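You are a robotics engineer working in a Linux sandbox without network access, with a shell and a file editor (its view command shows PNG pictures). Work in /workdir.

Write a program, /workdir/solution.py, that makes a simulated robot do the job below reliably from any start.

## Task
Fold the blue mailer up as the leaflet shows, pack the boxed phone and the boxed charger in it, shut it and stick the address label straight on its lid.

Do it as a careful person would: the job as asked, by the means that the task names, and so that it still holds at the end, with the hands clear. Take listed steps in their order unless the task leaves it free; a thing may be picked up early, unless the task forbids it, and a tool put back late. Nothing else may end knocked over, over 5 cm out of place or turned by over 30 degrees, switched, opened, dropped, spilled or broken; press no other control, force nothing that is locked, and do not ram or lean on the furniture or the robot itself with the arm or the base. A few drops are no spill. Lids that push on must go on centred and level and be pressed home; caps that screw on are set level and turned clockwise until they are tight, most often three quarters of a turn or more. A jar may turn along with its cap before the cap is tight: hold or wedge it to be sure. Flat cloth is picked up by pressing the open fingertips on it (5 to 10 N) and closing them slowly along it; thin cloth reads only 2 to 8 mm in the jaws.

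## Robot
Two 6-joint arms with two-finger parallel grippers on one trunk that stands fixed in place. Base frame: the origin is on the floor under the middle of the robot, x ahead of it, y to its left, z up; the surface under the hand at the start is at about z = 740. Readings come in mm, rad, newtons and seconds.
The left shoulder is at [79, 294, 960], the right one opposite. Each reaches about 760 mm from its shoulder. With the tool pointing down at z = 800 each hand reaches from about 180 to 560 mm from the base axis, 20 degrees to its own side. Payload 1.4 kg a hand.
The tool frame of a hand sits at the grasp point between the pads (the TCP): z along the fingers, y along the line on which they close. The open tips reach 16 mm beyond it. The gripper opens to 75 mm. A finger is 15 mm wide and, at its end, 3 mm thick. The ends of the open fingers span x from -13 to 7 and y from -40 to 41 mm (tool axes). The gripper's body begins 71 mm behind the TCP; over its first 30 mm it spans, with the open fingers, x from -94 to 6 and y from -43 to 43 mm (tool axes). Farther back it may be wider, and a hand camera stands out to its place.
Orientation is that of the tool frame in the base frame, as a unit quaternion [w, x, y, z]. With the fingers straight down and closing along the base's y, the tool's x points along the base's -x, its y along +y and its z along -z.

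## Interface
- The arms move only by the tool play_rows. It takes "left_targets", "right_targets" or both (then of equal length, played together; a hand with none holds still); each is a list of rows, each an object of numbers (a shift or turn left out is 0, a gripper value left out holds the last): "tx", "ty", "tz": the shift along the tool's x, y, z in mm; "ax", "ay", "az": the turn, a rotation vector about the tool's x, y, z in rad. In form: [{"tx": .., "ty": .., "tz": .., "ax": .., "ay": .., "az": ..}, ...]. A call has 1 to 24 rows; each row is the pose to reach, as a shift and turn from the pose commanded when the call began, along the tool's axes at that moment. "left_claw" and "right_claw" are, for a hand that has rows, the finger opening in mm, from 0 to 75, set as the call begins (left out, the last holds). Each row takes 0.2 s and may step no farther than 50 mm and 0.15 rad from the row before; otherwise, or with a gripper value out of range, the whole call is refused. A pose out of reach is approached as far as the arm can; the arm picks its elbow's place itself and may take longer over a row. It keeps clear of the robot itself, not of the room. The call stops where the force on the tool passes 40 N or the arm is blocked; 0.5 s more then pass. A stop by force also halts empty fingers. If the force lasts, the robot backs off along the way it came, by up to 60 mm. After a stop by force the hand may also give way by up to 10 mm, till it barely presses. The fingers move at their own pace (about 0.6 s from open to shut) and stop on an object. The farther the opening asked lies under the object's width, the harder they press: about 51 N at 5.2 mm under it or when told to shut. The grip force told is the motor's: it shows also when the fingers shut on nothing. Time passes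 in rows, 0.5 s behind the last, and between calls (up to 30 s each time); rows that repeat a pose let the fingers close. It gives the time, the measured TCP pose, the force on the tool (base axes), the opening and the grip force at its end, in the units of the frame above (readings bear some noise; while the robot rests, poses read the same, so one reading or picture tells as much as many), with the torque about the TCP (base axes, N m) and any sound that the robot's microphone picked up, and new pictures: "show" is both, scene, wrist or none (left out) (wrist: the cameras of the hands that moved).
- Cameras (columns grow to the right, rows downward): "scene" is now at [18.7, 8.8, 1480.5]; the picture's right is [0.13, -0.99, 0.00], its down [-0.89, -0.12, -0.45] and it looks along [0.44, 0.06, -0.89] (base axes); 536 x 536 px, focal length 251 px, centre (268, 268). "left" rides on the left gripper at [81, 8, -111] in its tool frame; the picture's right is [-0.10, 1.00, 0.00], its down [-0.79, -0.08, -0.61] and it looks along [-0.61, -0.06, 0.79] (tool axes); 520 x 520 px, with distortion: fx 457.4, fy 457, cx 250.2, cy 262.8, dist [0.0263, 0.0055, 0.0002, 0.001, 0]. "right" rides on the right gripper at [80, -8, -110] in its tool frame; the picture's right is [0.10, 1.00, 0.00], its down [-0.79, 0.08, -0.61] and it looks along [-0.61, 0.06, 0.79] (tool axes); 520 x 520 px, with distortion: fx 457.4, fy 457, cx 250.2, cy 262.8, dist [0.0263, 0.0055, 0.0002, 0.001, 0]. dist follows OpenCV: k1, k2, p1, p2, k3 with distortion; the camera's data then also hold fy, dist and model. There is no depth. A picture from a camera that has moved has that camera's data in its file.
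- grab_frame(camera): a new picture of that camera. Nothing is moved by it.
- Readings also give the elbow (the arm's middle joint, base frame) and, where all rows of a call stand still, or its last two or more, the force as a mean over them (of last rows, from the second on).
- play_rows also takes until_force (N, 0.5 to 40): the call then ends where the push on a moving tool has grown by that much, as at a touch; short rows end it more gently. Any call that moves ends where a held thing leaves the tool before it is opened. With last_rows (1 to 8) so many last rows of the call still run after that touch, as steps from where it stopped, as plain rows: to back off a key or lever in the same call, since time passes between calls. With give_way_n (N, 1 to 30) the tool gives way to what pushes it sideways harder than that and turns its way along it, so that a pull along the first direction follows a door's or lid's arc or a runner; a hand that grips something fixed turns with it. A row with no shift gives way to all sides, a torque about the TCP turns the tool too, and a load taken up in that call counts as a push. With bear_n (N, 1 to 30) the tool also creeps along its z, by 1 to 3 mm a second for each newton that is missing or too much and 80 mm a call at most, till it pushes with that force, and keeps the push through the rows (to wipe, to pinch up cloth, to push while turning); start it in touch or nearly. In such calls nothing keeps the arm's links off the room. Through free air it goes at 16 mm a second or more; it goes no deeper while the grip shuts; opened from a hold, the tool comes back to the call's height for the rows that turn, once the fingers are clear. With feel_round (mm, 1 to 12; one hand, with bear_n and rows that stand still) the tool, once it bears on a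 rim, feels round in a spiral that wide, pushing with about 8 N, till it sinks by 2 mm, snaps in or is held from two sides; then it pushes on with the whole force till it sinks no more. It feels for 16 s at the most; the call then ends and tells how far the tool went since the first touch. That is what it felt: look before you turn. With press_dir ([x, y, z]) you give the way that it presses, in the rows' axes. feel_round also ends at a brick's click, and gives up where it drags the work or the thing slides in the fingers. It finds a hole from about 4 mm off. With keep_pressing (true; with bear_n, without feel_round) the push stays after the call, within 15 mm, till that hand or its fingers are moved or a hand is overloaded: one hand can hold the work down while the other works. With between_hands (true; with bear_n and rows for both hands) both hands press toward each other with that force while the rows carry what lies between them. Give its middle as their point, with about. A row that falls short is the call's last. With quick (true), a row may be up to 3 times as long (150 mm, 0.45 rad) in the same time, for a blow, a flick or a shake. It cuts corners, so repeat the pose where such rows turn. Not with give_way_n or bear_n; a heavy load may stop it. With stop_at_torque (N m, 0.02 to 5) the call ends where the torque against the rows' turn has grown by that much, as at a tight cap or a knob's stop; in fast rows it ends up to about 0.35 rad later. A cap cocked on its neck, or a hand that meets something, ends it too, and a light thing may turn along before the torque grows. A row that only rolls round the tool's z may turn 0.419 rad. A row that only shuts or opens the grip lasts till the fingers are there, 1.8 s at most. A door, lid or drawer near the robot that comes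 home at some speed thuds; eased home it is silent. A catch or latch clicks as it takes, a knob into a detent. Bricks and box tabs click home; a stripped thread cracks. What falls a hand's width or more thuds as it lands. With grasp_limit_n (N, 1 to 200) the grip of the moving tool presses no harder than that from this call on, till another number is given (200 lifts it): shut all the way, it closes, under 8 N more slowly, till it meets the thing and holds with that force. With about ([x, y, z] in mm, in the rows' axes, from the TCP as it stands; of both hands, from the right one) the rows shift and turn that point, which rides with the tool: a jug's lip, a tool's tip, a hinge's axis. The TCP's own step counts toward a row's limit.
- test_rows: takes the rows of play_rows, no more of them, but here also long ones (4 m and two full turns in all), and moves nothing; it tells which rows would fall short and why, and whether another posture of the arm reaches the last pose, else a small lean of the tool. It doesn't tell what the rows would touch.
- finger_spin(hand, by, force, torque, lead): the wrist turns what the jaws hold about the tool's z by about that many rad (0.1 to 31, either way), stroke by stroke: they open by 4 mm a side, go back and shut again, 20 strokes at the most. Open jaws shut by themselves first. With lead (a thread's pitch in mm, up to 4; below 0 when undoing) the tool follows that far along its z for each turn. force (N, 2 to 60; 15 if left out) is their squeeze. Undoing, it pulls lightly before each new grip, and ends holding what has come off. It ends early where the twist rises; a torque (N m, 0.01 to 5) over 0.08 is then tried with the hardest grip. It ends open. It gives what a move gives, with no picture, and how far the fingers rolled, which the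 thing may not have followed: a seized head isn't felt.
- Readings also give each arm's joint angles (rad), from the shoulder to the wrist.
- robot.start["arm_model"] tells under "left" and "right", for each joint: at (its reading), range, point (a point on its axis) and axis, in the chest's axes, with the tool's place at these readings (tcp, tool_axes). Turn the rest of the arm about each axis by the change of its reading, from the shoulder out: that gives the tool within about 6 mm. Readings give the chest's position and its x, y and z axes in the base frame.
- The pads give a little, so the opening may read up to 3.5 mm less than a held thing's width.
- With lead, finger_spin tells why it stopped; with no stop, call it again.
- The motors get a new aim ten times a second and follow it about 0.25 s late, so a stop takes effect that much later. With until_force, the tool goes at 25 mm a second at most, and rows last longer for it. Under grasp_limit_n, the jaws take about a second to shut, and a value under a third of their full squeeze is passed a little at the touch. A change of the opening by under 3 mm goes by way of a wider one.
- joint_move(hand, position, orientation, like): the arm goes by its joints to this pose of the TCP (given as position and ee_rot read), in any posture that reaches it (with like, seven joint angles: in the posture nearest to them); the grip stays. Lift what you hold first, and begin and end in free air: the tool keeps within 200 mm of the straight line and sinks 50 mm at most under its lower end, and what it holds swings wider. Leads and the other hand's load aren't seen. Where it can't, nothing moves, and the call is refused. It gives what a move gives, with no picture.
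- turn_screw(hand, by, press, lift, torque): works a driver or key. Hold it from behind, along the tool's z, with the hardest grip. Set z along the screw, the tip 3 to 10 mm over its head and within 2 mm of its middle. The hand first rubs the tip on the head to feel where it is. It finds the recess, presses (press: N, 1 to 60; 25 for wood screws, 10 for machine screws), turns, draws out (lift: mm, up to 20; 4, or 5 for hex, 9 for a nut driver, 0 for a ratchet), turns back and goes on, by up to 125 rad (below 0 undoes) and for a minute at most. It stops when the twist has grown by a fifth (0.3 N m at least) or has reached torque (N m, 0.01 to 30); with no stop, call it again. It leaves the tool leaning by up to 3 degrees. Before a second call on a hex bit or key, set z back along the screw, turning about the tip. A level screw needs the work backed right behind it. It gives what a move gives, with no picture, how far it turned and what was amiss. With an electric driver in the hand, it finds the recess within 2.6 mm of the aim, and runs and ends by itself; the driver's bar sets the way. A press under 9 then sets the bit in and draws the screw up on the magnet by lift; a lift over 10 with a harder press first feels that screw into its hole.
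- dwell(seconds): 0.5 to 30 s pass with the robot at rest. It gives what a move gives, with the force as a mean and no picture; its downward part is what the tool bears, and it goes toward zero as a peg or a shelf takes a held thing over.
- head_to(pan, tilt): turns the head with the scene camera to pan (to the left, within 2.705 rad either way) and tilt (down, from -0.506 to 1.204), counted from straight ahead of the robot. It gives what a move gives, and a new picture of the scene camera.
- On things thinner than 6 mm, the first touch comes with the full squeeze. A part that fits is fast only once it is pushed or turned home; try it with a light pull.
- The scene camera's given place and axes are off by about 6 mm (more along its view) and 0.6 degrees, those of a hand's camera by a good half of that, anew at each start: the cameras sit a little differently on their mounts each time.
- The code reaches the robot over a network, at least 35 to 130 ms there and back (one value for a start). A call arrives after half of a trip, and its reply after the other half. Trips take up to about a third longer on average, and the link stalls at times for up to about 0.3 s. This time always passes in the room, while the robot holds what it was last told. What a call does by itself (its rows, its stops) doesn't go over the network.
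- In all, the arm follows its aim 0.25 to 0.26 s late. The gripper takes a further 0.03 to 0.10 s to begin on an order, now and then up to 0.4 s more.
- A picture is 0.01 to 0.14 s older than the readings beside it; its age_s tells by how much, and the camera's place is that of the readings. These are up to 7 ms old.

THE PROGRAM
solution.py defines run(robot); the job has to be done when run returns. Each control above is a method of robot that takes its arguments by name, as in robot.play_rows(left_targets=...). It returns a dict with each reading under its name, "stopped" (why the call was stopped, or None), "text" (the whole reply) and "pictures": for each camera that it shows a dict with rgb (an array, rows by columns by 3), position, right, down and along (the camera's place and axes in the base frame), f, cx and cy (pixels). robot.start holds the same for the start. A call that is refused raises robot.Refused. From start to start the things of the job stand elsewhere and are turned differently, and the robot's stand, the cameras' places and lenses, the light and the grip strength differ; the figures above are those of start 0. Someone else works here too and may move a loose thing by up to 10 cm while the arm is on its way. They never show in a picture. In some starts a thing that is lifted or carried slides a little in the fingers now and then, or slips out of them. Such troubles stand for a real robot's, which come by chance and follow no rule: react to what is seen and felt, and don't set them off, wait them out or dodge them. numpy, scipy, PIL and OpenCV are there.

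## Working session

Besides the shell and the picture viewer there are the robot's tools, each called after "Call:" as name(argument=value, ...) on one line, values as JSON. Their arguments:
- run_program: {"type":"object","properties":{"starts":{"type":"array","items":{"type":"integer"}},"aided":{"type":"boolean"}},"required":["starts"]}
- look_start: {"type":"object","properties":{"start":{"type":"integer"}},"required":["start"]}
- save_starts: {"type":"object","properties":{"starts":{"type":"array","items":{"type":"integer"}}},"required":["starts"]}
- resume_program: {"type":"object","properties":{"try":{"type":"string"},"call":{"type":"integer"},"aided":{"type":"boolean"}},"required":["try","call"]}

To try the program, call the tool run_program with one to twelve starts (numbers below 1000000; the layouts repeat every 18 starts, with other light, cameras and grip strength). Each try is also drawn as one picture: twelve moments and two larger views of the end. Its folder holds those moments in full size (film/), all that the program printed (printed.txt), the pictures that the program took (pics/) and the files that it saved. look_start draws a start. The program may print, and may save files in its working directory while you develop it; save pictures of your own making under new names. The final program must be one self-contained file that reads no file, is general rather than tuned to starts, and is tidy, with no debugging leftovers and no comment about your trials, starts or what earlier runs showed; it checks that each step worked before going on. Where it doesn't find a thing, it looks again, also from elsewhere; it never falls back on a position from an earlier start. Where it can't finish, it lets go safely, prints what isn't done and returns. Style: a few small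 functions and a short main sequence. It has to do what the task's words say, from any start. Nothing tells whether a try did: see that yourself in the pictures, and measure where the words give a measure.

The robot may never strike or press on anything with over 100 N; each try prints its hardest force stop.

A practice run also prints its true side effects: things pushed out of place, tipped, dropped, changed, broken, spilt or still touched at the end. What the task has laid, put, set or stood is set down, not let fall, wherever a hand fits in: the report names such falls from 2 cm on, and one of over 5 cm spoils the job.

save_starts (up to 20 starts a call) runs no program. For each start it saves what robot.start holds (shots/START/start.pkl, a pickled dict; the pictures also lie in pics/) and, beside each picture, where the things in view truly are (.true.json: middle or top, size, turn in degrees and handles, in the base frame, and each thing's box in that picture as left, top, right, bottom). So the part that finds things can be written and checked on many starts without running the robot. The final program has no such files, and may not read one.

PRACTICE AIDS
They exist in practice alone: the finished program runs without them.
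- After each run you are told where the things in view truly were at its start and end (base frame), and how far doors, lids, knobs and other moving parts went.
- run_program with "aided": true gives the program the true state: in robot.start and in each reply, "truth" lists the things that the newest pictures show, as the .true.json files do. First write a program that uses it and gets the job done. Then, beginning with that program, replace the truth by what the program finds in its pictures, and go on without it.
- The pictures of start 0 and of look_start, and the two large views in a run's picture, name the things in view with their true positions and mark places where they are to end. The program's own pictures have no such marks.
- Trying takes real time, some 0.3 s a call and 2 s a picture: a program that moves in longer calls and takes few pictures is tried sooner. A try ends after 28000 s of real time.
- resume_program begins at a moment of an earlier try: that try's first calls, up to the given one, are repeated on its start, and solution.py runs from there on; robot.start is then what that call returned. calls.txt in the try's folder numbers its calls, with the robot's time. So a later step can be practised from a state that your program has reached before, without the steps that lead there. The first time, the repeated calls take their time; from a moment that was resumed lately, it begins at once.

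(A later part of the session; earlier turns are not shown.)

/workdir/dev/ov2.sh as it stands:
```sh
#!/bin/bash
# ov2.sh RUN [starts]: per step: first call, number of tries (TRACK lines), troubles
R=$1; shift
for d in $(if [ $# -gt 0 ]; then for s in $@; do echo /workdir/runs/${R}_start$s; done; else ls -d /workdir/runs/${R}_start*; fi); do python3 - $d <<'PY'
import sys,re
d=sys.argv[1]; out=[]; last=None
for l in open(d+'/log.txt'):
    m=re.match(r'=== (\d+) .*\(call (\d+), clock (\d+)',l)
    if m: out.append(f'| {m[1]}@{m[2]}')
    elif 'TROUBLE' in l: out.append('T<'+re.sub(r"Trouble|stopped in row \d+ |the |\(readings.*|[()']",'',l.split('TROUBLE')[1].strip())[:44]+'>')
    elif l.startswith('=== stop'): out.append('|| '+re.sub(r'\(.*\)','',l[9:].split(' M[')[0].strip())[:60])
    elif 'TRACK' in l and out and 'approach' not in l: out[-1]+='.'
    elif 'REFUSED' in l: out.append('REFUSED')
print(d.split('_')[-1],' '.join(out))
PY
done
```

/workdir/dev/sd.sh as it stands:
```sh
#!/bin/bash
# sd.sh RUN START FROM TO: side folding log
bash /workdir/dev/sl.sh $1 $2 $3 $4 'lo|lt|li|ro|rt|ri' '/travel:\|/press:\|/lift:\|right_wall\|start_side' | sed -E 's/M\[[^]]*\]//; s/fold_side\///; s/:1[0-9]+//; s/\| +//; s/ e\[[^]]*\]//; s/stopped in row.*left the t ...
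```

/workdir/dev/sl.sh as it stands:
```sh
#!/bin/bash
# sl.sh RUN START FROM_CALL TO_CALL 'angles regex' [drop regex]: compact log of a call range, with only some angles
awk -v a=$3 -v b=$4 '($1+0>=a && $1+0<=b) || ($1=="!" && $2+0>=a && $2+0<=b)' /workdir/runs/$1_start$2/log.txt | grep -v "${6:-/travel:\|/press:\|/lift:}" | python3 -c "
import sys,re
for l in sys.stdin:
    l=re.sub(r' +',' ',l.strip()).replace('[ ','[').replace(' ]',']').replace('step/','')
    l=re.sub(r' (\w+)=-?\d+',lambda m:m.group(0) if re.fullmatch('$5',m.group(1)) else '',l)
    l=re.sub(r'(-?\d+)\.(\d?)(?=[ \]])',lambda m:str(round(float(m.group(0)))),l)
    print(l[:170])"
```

```bash
cd /workdir; bash dev/ov2.sh 094; bash dev/sd.sh 094 31 355 900 | head -70
```

```text
start31 | 9@345. | 10@409.. | 11@465 || pack the phone
369 raise_side l [-16 235 2] w0 g42 r4 16
370 raise_side l [-17 224 3] w0 g42 r8 16
371 raise_side l [-16 185 80] w0 g42 r7 20 12 35
372 raise_side l [-16 144 96] w0 g41 r4 41 15 40
373 raise_side l [-15 93 78] w0 g42 r7 90 6 20
374 raise_side l [-14 96 77] w13 g0 r3 92 8 23
375 raise_side l [-15 102 77] w26 g0 r3 91 8 22
376 raise_side l [-14 108 77] w40 g0 r3 91 8 24
377 bend_top l [-16 102 76] w39 g0 r9 92 12 28
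378 bend_top l [-16 98 72] w40 g0 r7 93 24 36
379 bend_top l [-16 96 69] w40 g0 r8 93 36 36
380 bend_top l [-16 95 65] w40 g0 r7 92 50 36
381 bend_top l [-16 95 61] w40 g1 r7 92 66 34
382 bend_top l [-16 96 58] w40 g0 r8 91 78 34
383 bend_top l [-15 96 56] w40 g1 r9 91 80 39
384 bend_top l [-15 98 50] w40 g2 r9 91 81 61
385 fold_side l [-18 84 29] w40 g0 r5 88 82 67
386 fold_side l [-19 83 27] w24 g2 r7 89 81 80
387 seat_wall l [-20 84 24] w22 g1 r4 89 80 84
388 seat_wall l [-21 88 27] w9 g20 r10 90 68 112
389 seat_wall l [-21 87 28] w14 g1 r6 90 68 106
390 seat_wall l [-21 89 28] w9 g35 r2 90 69 111
391 seat_wall l [-22 87 29] w14 g1 r5 90 68 106
392 seat_wall l [-22 88 30] w9 g15 r3 90 69 111
393 seat_wall l [-21 90 18] w9 g18 r24 90 76 104
394 seat_wall l [-20 89 20] w9 g16 r5 90 76 104
395 seat_wall l [-30 90 30] w14 g0 r3 90 75 104
396 seat_wall l [-30 89 30] w9 g16 r3 90 75 105
! 397 ['heard: click']
397 seat_wall l [-28 91 17] w9 g18 r22 90 80 100
398 seat_wall l [-28 90 18] w9 g16 r6 90 80 100
399 seat_wall l [-30 91 16] w22 g0 r3 90 79 100
400 seat_wall l [-35 90 79] w22 g0 r4 90 79 100
401 seat_wall l [-15 90 80] w0 g41 r7 90 79 100
409 TRACK ['s', 'l'] err [0 -2 0] F:83/82 B:82/82 lo:90/90 rw:4/8 lt:88/79 li:91/100 Tk:3/
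416 TRACK ['s', 'l'] err [0 0 0] rfe:80/83 ro:-3/0 rbe:87/83 lt:88/79 li:91/100 (0.5s)
429 raise_side r [-16 -234 3] w0 g39 r4 12 90 79 100
430 raise_side r [-12 -223 6] w0 g40 r9 11 90 79 100
431 raise_side r [-16 -184 81] w0 g40 r6 14 31 20 90 79 100
432 raise_side r [-16 -144 97] w0 g40 r3 14 30 45 90 79 100
433 raise_side r [-16 -90 78] w0 g40 r6 6 16 90 90 79 100
434 raise_side r [-16 -96 78] w13 g0 r3 6 17 91 90 79 100
435 raise_side r [-15 -102 78] w26 g0 r3 6 17 90 90 79 100
436 raise_side r [-14 -108 76] w40 g0 r3 7 18 90 90 79 100
437 bend_top r [-15 -102 74] w40 g0 r11 14 23 92 90 79 100
438 bend_top r [-15 -100 72] w40 g0 r10 21 28 92 90 79 100
439 bend_top r [-15 -98 70] w40 g0 r8 34 28 92 90 79 100
440 bend_top r [-15 -98 69] w40 g0 r9 38 28 92 90 79 100
441 bend_top r [-15 -97 67] w40 g0 r9 45 28 92 90 79 100
442 bend_top r [-15 -96 63] w40 g1 r9 63 26 92 90 79 100
443 bend_top r [-13 -98 57] w40 g1 r9 83 29 91 90 79 100
444 bend_top r [-14 -100 47] w40 g3 r8 86 65 90 90 79 100
445 fold_side r [-18 -83 30] w40 g0 r5 85 66 88 90 79 100
446 fold_side r [-18 -80 28] w24 g1 r6 85 74 89 90 79 100
447 seat_wall r [-19 -82 26] w21 g1 r5 85 79 89 90 79 100
448 seat_wall r [-21 -86 29] w9 g14 r9 68 112 90 90 79 100
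449 seat_wall r [-22 -87 31] w14 g1 r3 70 106 90 90 79 100
450 seat_wall r [-22 -87 32] w9 g33 r3 69 111 90 90 79 100
451 seat_wall r [-23 -86 32] w14 g0 r4 68 107 90 90 79 100
452 seat_wall r [-23 -87 32] w9 g14 r1 69 111 90 90 79 100
! 453 ['heard: click']
453 seat_wall r [-18 -90 15] w9 g16 r24 83 98 90 90 79 100
454 seat_wall r [-19 -88 17] w9 g15 r5 83 98 90 90 79 100
455 seat_wall r [-19 -89 16] w22 g0 r5 82 98 90 90 79 100
456 seat_wall r [-38 -89 80] w22 g0 r3 82 98 90 90 79 100
457 seat_wall r [-16 -91 80] w0 g40 r7 82 98 90 90 79 100
465 TRACK ['s', 'r'] err [-1 0 0] rt:88/82 ri:91/98 ro:90/90 F:84/82 B:83/82 lt:88/79 li:9
```

```bash
cd /workdir; ls; wc -l src/*; cat dev/build.py
```

```text
dev
pics
runs
shots
solution.py
src
start0
v
      0 src/__pycache__
    318 src/p1_arm.py
    235 src/p2_world.py
    429 src/p3_see.py
    436 src/p4_fold.py
    209 src/p5_pack.py
    154 src/p6_main.py
   1781 total
import sys,glob
def source(): return ''.join(open(f).read() for f in sorted(glob.glob('/workdir/src/p*.py')))
def load():
    if open('/workdir/dev/sol.py').read()==source(): sys.path.insert(0,'/workdir/dev'); import sol; return sol
    import types; m=types.ModuleType('sol'); open('/workdir/dev/sol.py','w').write(source()); sys.path.insert(0,'/workdir/dev'); import sol; return sol
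if __name__=='__main__':
    s=source()
    if len(sys.argv)>1: s+='\n\n'+'\n'.join(sys.argv[2:])+'\n'+''.join(open(f'/workdir/dev/{n}.py').read() for n in sys.argv[1].split(','))
    open('/workdir/solution.py','w').write(s)wc: src/__pycache__: Is a directory
```

```bash
cd /workdir; cat src/p5_pack.py src/p6_main.py
```

```text
# ---------------------------------------------------------------- the goods

def footprint(good):
    """Balls that fill a boxed good, in its own frame."""
    length, width, height = good.size
    return np.array([[x, y, height / 2, 16] for x in np.linspace(13 - length / 2, length / 2 - 13, 5) for y in (13 - width / 2, width / 2 - 13)])


def grasps(good):
    return [at([0, 0, 4 + abs(lean) / 10], turn(Z, yaw) @ tilt(0, lean)) for lean in (0, 10, -10, 20, -20) for yaw in (0, 180)]


def best_grasp(cell, good, pose):
    """The ease and the tool frame of the best grasp of a good that lies at pose."""
    def ease(T):
        return min(space.ease([shift(pose @ T, z=z) for z in (20, 90)]), 10,
                   space.ease([shift(packed_pose(cell.place, good, -90 * np.sign(T[0, 0])) @ T, z=z) for z in (20, 70)], fixed=True))

    space = Space(cell, 'right', 75, without=good)
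    space.other = space.other + 1000 * np.r_[Y, 0]
    return max(((ease(T) - k / 4, T) for k, T in enumerate(grasps(good))), key=lambda option: option[0])


def free_spot(cell, good):
    """The nearest pose at which a good is out of the way of the work and easy to pick up; None if it lies so already."""
    def clear(blocks, pose):
        return clearance(blocks, np.c_[apply(pose, balls[:, :3]), balls[:, 3]]).min()

    balls, about = footprint(good), stack(cell.blocks(without=good)[3:])
    work = stack([block(blend(cell.mailer.pose, cell.place, t) @ T, *bounds, 45)
                  for t in (0, .5, 1) for T, bounds in zip(folded(cell.angles).values(), BOUNDS)])
    here = min(clear(about, good.pose), 0) - 2
    steps = sorted(((x, y) for x in range(-300, 301, 30) for y in range(-300, 61, 30)), key=lambda step: np.hypot(*step))
    for x, y in steps:
        pose, spare = shift(good.pose, x, y), 10 * bool(x or y)
        if (clear(work, pose) > spare and pose[0, 3] > cell.front + 50 + spare and clear(about, pose) > 2 * spare - 5
                and all(clear(about, blend(good.pose, pose, t)) > here for t in np.arange(.1, 1, .1))
                and best_grasp(cell, good, pose)[0] > spare / 2):
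            return pose if spare else None
    return None


def slide_good(cell, good, target):
    """Drag a good over the table to the pose target, with a fingertip on its top."""
    space, options = Space(cell, 'right', 0, without=good), []
    for lean, yaw in product((0, -15, 15, -30), range(0, 360, 45)):
        T = at([0, 0, good.size[2] + abs(lean) / 10], turn(Z, yaw) @ tilt(0, lean))
        options.append((min(space.ease([shift(pose @ T, z=z) for pose in (good.pose, target) for z in (25, 60)]), 12) - abs(lean) / 10, T))
    hand, T, way = Hand(cell, 'right', thing=good), max(options, key=lambda option: option[0])[1], inv(good.pose) @ target
    good.sure = False
    hand.travel(shift(T, z=30), 28)
    hand.press(T, -7 * Z)
    push = 3 * way[:3, 3] / np.linalg.norm(way[:3, 3]) - 7 * Z
    hand.go((blend(T, way @ T, .1), push), (way @ T, push), step=10)
    hand.lift()
    good.pose = target


def in_the_way(cell):
    """The goods that had better lie elsewhere, the outermost first, and where."""
    spots = [(good, free_spot(cell, good)) for good in sorted(cell.goods, key=lambda good: good.pose[1, 3]) if not good.placed]
    return [(good, spot) for good, spot in spots if spot is not None]


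def make_room(cell):
    """Slide the goods to where they are out of the way and easy to pick up."""
    if in_the_way(cell):
        for good in cell.goods:
            good.sure = good.placed
        look(cell)
        for _ in range(3):
            for good, spot in in_the_way(cell)[:1]:
                slide_good(cell, good, spot)
                look(cell)


def set_down(cell, good, T, pose):
    """Carry a good that is held by grasp T over the box's walls to a pose, and set it down there."""
    hand, weight = Hand(cell, 'right', thing=Thing(good.name, pose=pose)), good.size[0] / 60 * Z
    hand.travel(shift(T, z=815 - pose[2, 3]), force=weight, without=good)
    hand.go((shift(T, z=10), weight), step=15, settle=1)
    hand.go((shift(T, z=-1), -2 * Z), step=3)
    hand.arm.load = hand.arm.load[:0]
    hand.go(T, jaws=good.size[1] + 9, hold=3)
    hand.go(shift(T, z=820 - pose[2, 3]), step=25)


def pack(cell, good):
    """Pick a good up by its sides and set it down in the box; if that fails on the way, put it back."""
    def holding():
        return abs(hand.arm.width - good.size[1]) < 5

    release(cell)
    make_room(cell)
    hand, balls, good.sure = Hand(cell, 'right', thing=good), footprint(good), False
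    for _ in range(3):
        T = best_grasp(cell, good, good.pose)[1]
        hand.travel(aim_camera('right', 10 * Z, T[:3, :3], 240), 75)
        if find_closely(cell, good, 'right') < 15:
            break
    hand.travel(shift(T, z=30), 75)
    hand.go(T, step=10, settle=1)
    hand.go(T, jaws=0, grip=32, hold=5)
    if not holding():
        raise Trouble(f'the {good.name} is not in the fingers')
    hand.go((shift(T, z=25), good.size[0] / 60 * Z), step=12)
    hand.arm.load = np.c_[apply(inv(T), balls[:, :3]), balls[:, 3]]
    try:
        set_down(cell, good, T, packed_pose(cell.mailer.pose, good, -90 * np.sign(T[0, 0])))
    except Trouble:
        if holding():
            set_down(cell, good, T, good.pose)
        raise


# ---------------------------------------------------------------- the label

FREE = 64       # how much of the label hangs from the fingers


def at_label(x, z, gape, yaw, lean):
    """The tool frame, in the label's frame, with the lower fingertip x beyond the label's near edge and z above it."""
    return at([x - LABEL[0] / 2, 0, z], tilt(yaw, -lean), np.sign(yaw) * gape / 2)


def over_lid(x, z, yaw, lean, gape=0):
    """The tool frame, in the mailer's frame, with the far fingertip x beyond the lid's middle and z above the lid."""
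    return at([x, LABEL_SPOT, LID_TOP + z], tilt(yaw, -lean), -np.sign(yaw) * gape / 2)


def label_plan(cell):
    """The hand's yaw and lean for the label, and the nearest pose of the box at which the hand can lay it so."""
    space, options = Space(cell, 'left', 26, without=cell.label), []
    space.other = space.other - 1000 * np.r_[Y, 0]
    for yaw, lean in ((yaw, lean) for lean in (45, 38, 30) for yaw in (-90, 90)):
        pick = space.ease([cell.label.pose @ at_label(x, z, 26, yaw, lean) for x, z in ((-25, 40), (-12, -12), (45, 75))])
        for y, turned in ((y, turned) for y in range(0, 181, 30) for turned in (0, -10, -20, -30)):
            pose = shift(cell.mailer.pose, y=y) @ frame(turn(Z, turned))
            lay = min(100 * margin('left', pose @ over_lid(*spot, yaw, angle), space.arm.error[:6]) - 4
                      for *spot, angle in ((-4, 80, lean), (-24, 5, lean), (-24, 5, -6), (0, 0, 0)))
            room = (np.linalg.norm((pose - cell.feeder)[:2, 3]) - 250) / 3
            cost = (45 - lean) / 4 + y / 60 + abs(turned) / 8 + 2 * bool(y or turned)
            options.append((min(pick, lay, room, 10) - cost, yaw, lean, pose))
    return max(options, key=lambda option: option[0])[1:]


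def take_label(cell, yaw, lean):
    """Pinch the label by its overhang and peel it off the feeder."""
    def edge(x, z, gape=0):
        return at_label(x, z, gape, yaw, lean)

    hand = Hand(cell, 'left', thing=cell.label)
    for _ in range(3):
        hand.travel(aim_camera('left', -10 * X, tilt(yaw, -lean / 2), 210), 75)
        if find_closely(cell, cell.label, 'left') < 15:
            break
    hand.travel(edge(-25, 40, 26), 26)
    hand.go(edge(-12, -4, 26), step=15, settle=1)
    hand.go(edge(-5, -12, 26), edge(7, -12, 26), step=5, settle=1)
    hand.go(edge(7, -7, 26), edge(10.5, 3, 26), step=4, settle=1)
    for gape in (14, 6, 0):
        hand.go(edge(10.5, 3, gape), jaws=gape, hold=3 * (gape == 0))
    hand.go(edge(14, 15), edge(24, 35), edge(34, 55), edge(45, 75), edge(40, 100), step=6)


def lay_label(cell, yaw, lean):
    """Touch the label's far end to the lid, lay the rest down behind it, and draw the fingers off it."""
    hand, slope = Hand(cell, 'left'), np.radians(92 - lean)
    x, z, end = LABEL[0] / 2 - FREE * np.cos(slope), FREE * np.sin(slope), LABEL[0] / 2 - FREE
    hand.arm.load = np.array([[side, 0, 16 + along, 14] for side in (-18, 18) for along in (10, 32, 54)], float)
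    for _ in range(3):
        hand.travel(over_lid(x, z + 35, yaw, lean))
        if not has_moved(cell, 'left'):
            break
    hand.arm.load = hand.arm.load[:0]
    hand.go(over_lid(x, z + 8, yaw, lean), step=10, settle=1)
    hand.go(over_lid(x, z, yaw, lean), over_lid(end + 12.2, z - 10, yaw, lean), step=3)
    hand.go(over_lid(end + 7, 25, yaw, lean), over_lid(end + 4.5, 14, yaw, lean), step=3)
    hand.go(over_lid(end + 5, 14, yaw, 20), over_lid(end + 7, 14, yaw, -4), step=8)
    hand.go(over_lid(end + 7, 14, yaw, -6, 8), jaws=8)
    for gape in (18, 30, 42):
        hand.go((over_lid(end + 9, 0, yaw, -6, gape), [0, 0, -8, 0, 4 * gape, 0]), jaws=gape)
    hand.lift(25)


def stick_label(cell):
    release(cell)
    yaw, lean, pose = label_plan(cell)
    if gap(pose, cell.mailer.pose) @ [1, 100] > 5:
        slide_mailer(cell, pose)
        look(cell)
    park(cell, 'right')
    cell.label.sure = False
    take_label(cell, yaw, lean)
    lay_label(cell, yaw, lean)
    smooth_label(cell, yaw)


def smooth_label(cell, yaw):
    """Press on the label's middle and open the jaws along it, track by track."""
    hand = Hand(cell, 'left')
    for y in (7, -7, 22, -22):
        T = shift(over_lid(0, 0, yaw, 0), y=y)
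        hand.go(shift(T, z=20), jaws=0, hold=2)
        hand.press(T, -11 * Z)
        hand.go((T, -11 * Z), jaws=72, hold=3)
        hand.lift(25)


# ---------------------------------------------------------------- the job

def find_all(cell, view):
    """Find the flat blank, the room round it, the goods and the label; returns what is missing."""
    pose = match_mailer(view, {}, on_table(400, 60), 300, range(-60, 61, 4))[0]
    pose, score = match_mailer(view, {}, pose, 20, range(-4, 5))
    if score < .5:
        return ['mailer']
    cell.mailer.pose = pose
    find_room(cell, view)
    return find_loose(cell, view)


def working_place(cell):
    """Where the blank lies square to the robot, within reach of both hands, and clear of the feeder, the leaflet and the room's wall."""
    wall = cell.corner[0] - cell.corner[1] - 550
    left = min(65, apply(cell.feeder, [[-21, -60, 0], [103, -60, 0]])[:, 1].min() - (150 if 1 in cell.seated else 290))
    x = max(cell.front + 95, min(cell.leaflet - (279 if cell.angles['back'] < 25 else 230), np.clip(wall + left + 10, 357, 377)))
    return on_table(x, min(left, max(x - wall, np.clip(cell.mailer.pose[1, 3], 25, 40))))


def hand_views(cell):
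    """Show both hands' cameras the flat blank from many sides."""
    views = []
    for hand in SIDE:
        for T in calibration_poses(cell, hand):
            travel(cell, hand, T, 75)
            views.append(View(cell, hand))
        park(cell, hand)
    return views


def learn_arms(cell):
    """Learn from the flat blank how far the arms' readings and the cameras' places are off."""
    seek(cell, find_all)
    before, cell.place = cell.mailer.pose, working_place(cell)
    views = hand_views(cell)
    scene = seek(cell, find_all)
    if gap(before, cell.mailer.pose) @ [1, 100] > 10:
        raise Trouble('the mailer has moved')
    calibrate(cell, [scene, *views])
    scene.camera = scene.placed(cell.scene_error)
    find_room(cell, scene)
    for thing in (*cell.goods, cell.label):
        thing.sure = False
    find_loose(cell, scene)


def line_up(cell):
    """Slide the mailer to the working place unless it lies near enough."""
    cell.place = working_place(cell)
    for _ in range(3):
        if (np.abs([*(cell.mailer.pose - cell.place)[:2, 3], heading(cell.mailer.pose)]) < [np.clip(cell.place[0, 3] - 315, 6, 14), 22, 6.5]).all():
            return
        release(cell)
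        make_room(cell)
        slide_mailer(cell, cell.place)
        look(cell)


def back_off(cell, hand):
    """Open a hand's fingers a little, and draw them back from the work."""
    arm, idle = cell.arms[hand], np.zeros(6)
    arm.load = arm.load[:0]
    cell.play([{hand: arm.aim}] * 3, **{hand + '_claw': min(arm.width + 10, 75.)})
    if not arm.sure:
        cell.swing(hand, fk(hand, arm.q))
    away = max(arm.pose @ frame(p=-60 * Z), shift(arm.pose, z=60), key=lambda T: min(margin(hand, T), 0))
    cell.move({hand: [(arm.pose, idle), (away, idle)]}, step=15)


def let_go(cell):
    """Take both hands off the work, the one that holds it last."""
    if cell.held:
        holder = Hand(cell, cell.held[0])
        holder.go((holder.pose, -15 * Z))
    for hand, arm in cell.arms.items():
        if arm.pose[2, 3] < TABLE + 240 and not (cell.held and hand == cell.held[0]):
            back_off(cell, hand)
    release(cell)


def recover(cell, doubt):
    """Let go and take stock after trouble, even if that gives more of it."""
    for _ in range(3):
        with suppress(Trouble):
            let_go(cell)
            return look(cell, doubt)
    raise Trouble('the hands cannot get clear, or a thing is lost')


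def prepare(cell):
    for _ in range(3):
        with suppress(Trouble):
            learn_arms(cell)
            return look(cell)
        let_go(cell)
    raise Trouble('not all things could be found')


def step(cell, action, expected, done, tries=7):
    """Repeat an action until it is seen to have worked; expected holds the angles that it should leave."""
    for _ in range(tries):
        if not done():
            try:
                line_up(cell)
                action()
                cell.angles.update(expected)
                look(cell, expected)
            except Trouble:
                recover(cell, expected)
    if not done():
        raise Trouble('it does not work')


def job(cell):
    """The steps of the job: what each is, its action, the angles that it should leave, and how to tell that it is done."""
    def stands(name, least):
        return lambda: cell.angles[name] >= least

    yield 'start the front wall', partial(pry_front, cell), {'front': 20}, stands('front', 16)
    yield 'raise the back wall', partial(raise_back, cell), {'back': 39, 'front': 10}, stands('back', 25)
    yield 'fold the back wall', partial(fold_back, cell), {'back': 80}, stands('back', 74)
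    yield 'lift the front wall', partial(pry_front, cell), {'front': 22, 'back': 78}, stands('front', 18)
    yield 'fold the front wall', partial(fold_front, cell), {'front': 78, 'back': 70}, stands('front', 74)
    for wall, s in (('front', 1), ('front', -1), ('back', -1), ('back', 1)):
        ear = wall + ' ear', s
        yield f'fold the {HAND[s]} {wall} ear', partial(fold_ear, cell, wall, s), {wall: 80, ear: 85}, stands(ear, 72)
    for s in (1, -1):
        yield (f'fold the {HAND[s]} wall', partial(fold_side, cell, s), {('outer', s): 89.6, 'front': 88, 'back': 88},
               partial(cell.seated.__contains__, s))
    for good in cell.goods:
        yield f'pack the {good.name}', partial(pack, cell, good), {}, partial(getattr, good, 'placed')
    for s in (1, -1):
        yield f'fold the {HAND[s]} wing', partial(fold_wing, cell, s), {('wing', s): 90, 'back': 89}, stands(('wing', s), 82)
    yield 'fold the tuck flap', partial(fold_tuck, cell), {'tuck': 48, 'back': 85}, stands('tuck', 38)
    yield 'shut the lid', partial(shut_lid, cell), {'lid': 91, 'tuck': 88, 'back': 90}, stands('lid', 84)
    yield 'stick the label on', partial(stick_label, cell), {}, lambda: cell.label.placed


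def run(robot):
    cell = Cell(robot)
    steps = list(job(cell))
    try:
        prepare(cell)
        while steps:
            step(cell, *steps[0][1:])
            steps.pop(0)
    except (Trouble, robot.Refused) as trouble:
        print(f"Not done: {', '.join(what for what, *_ in steps)} ({trouble}).")
        with suppress(Trouble, robot.Refused):
            let_go(cell)
```

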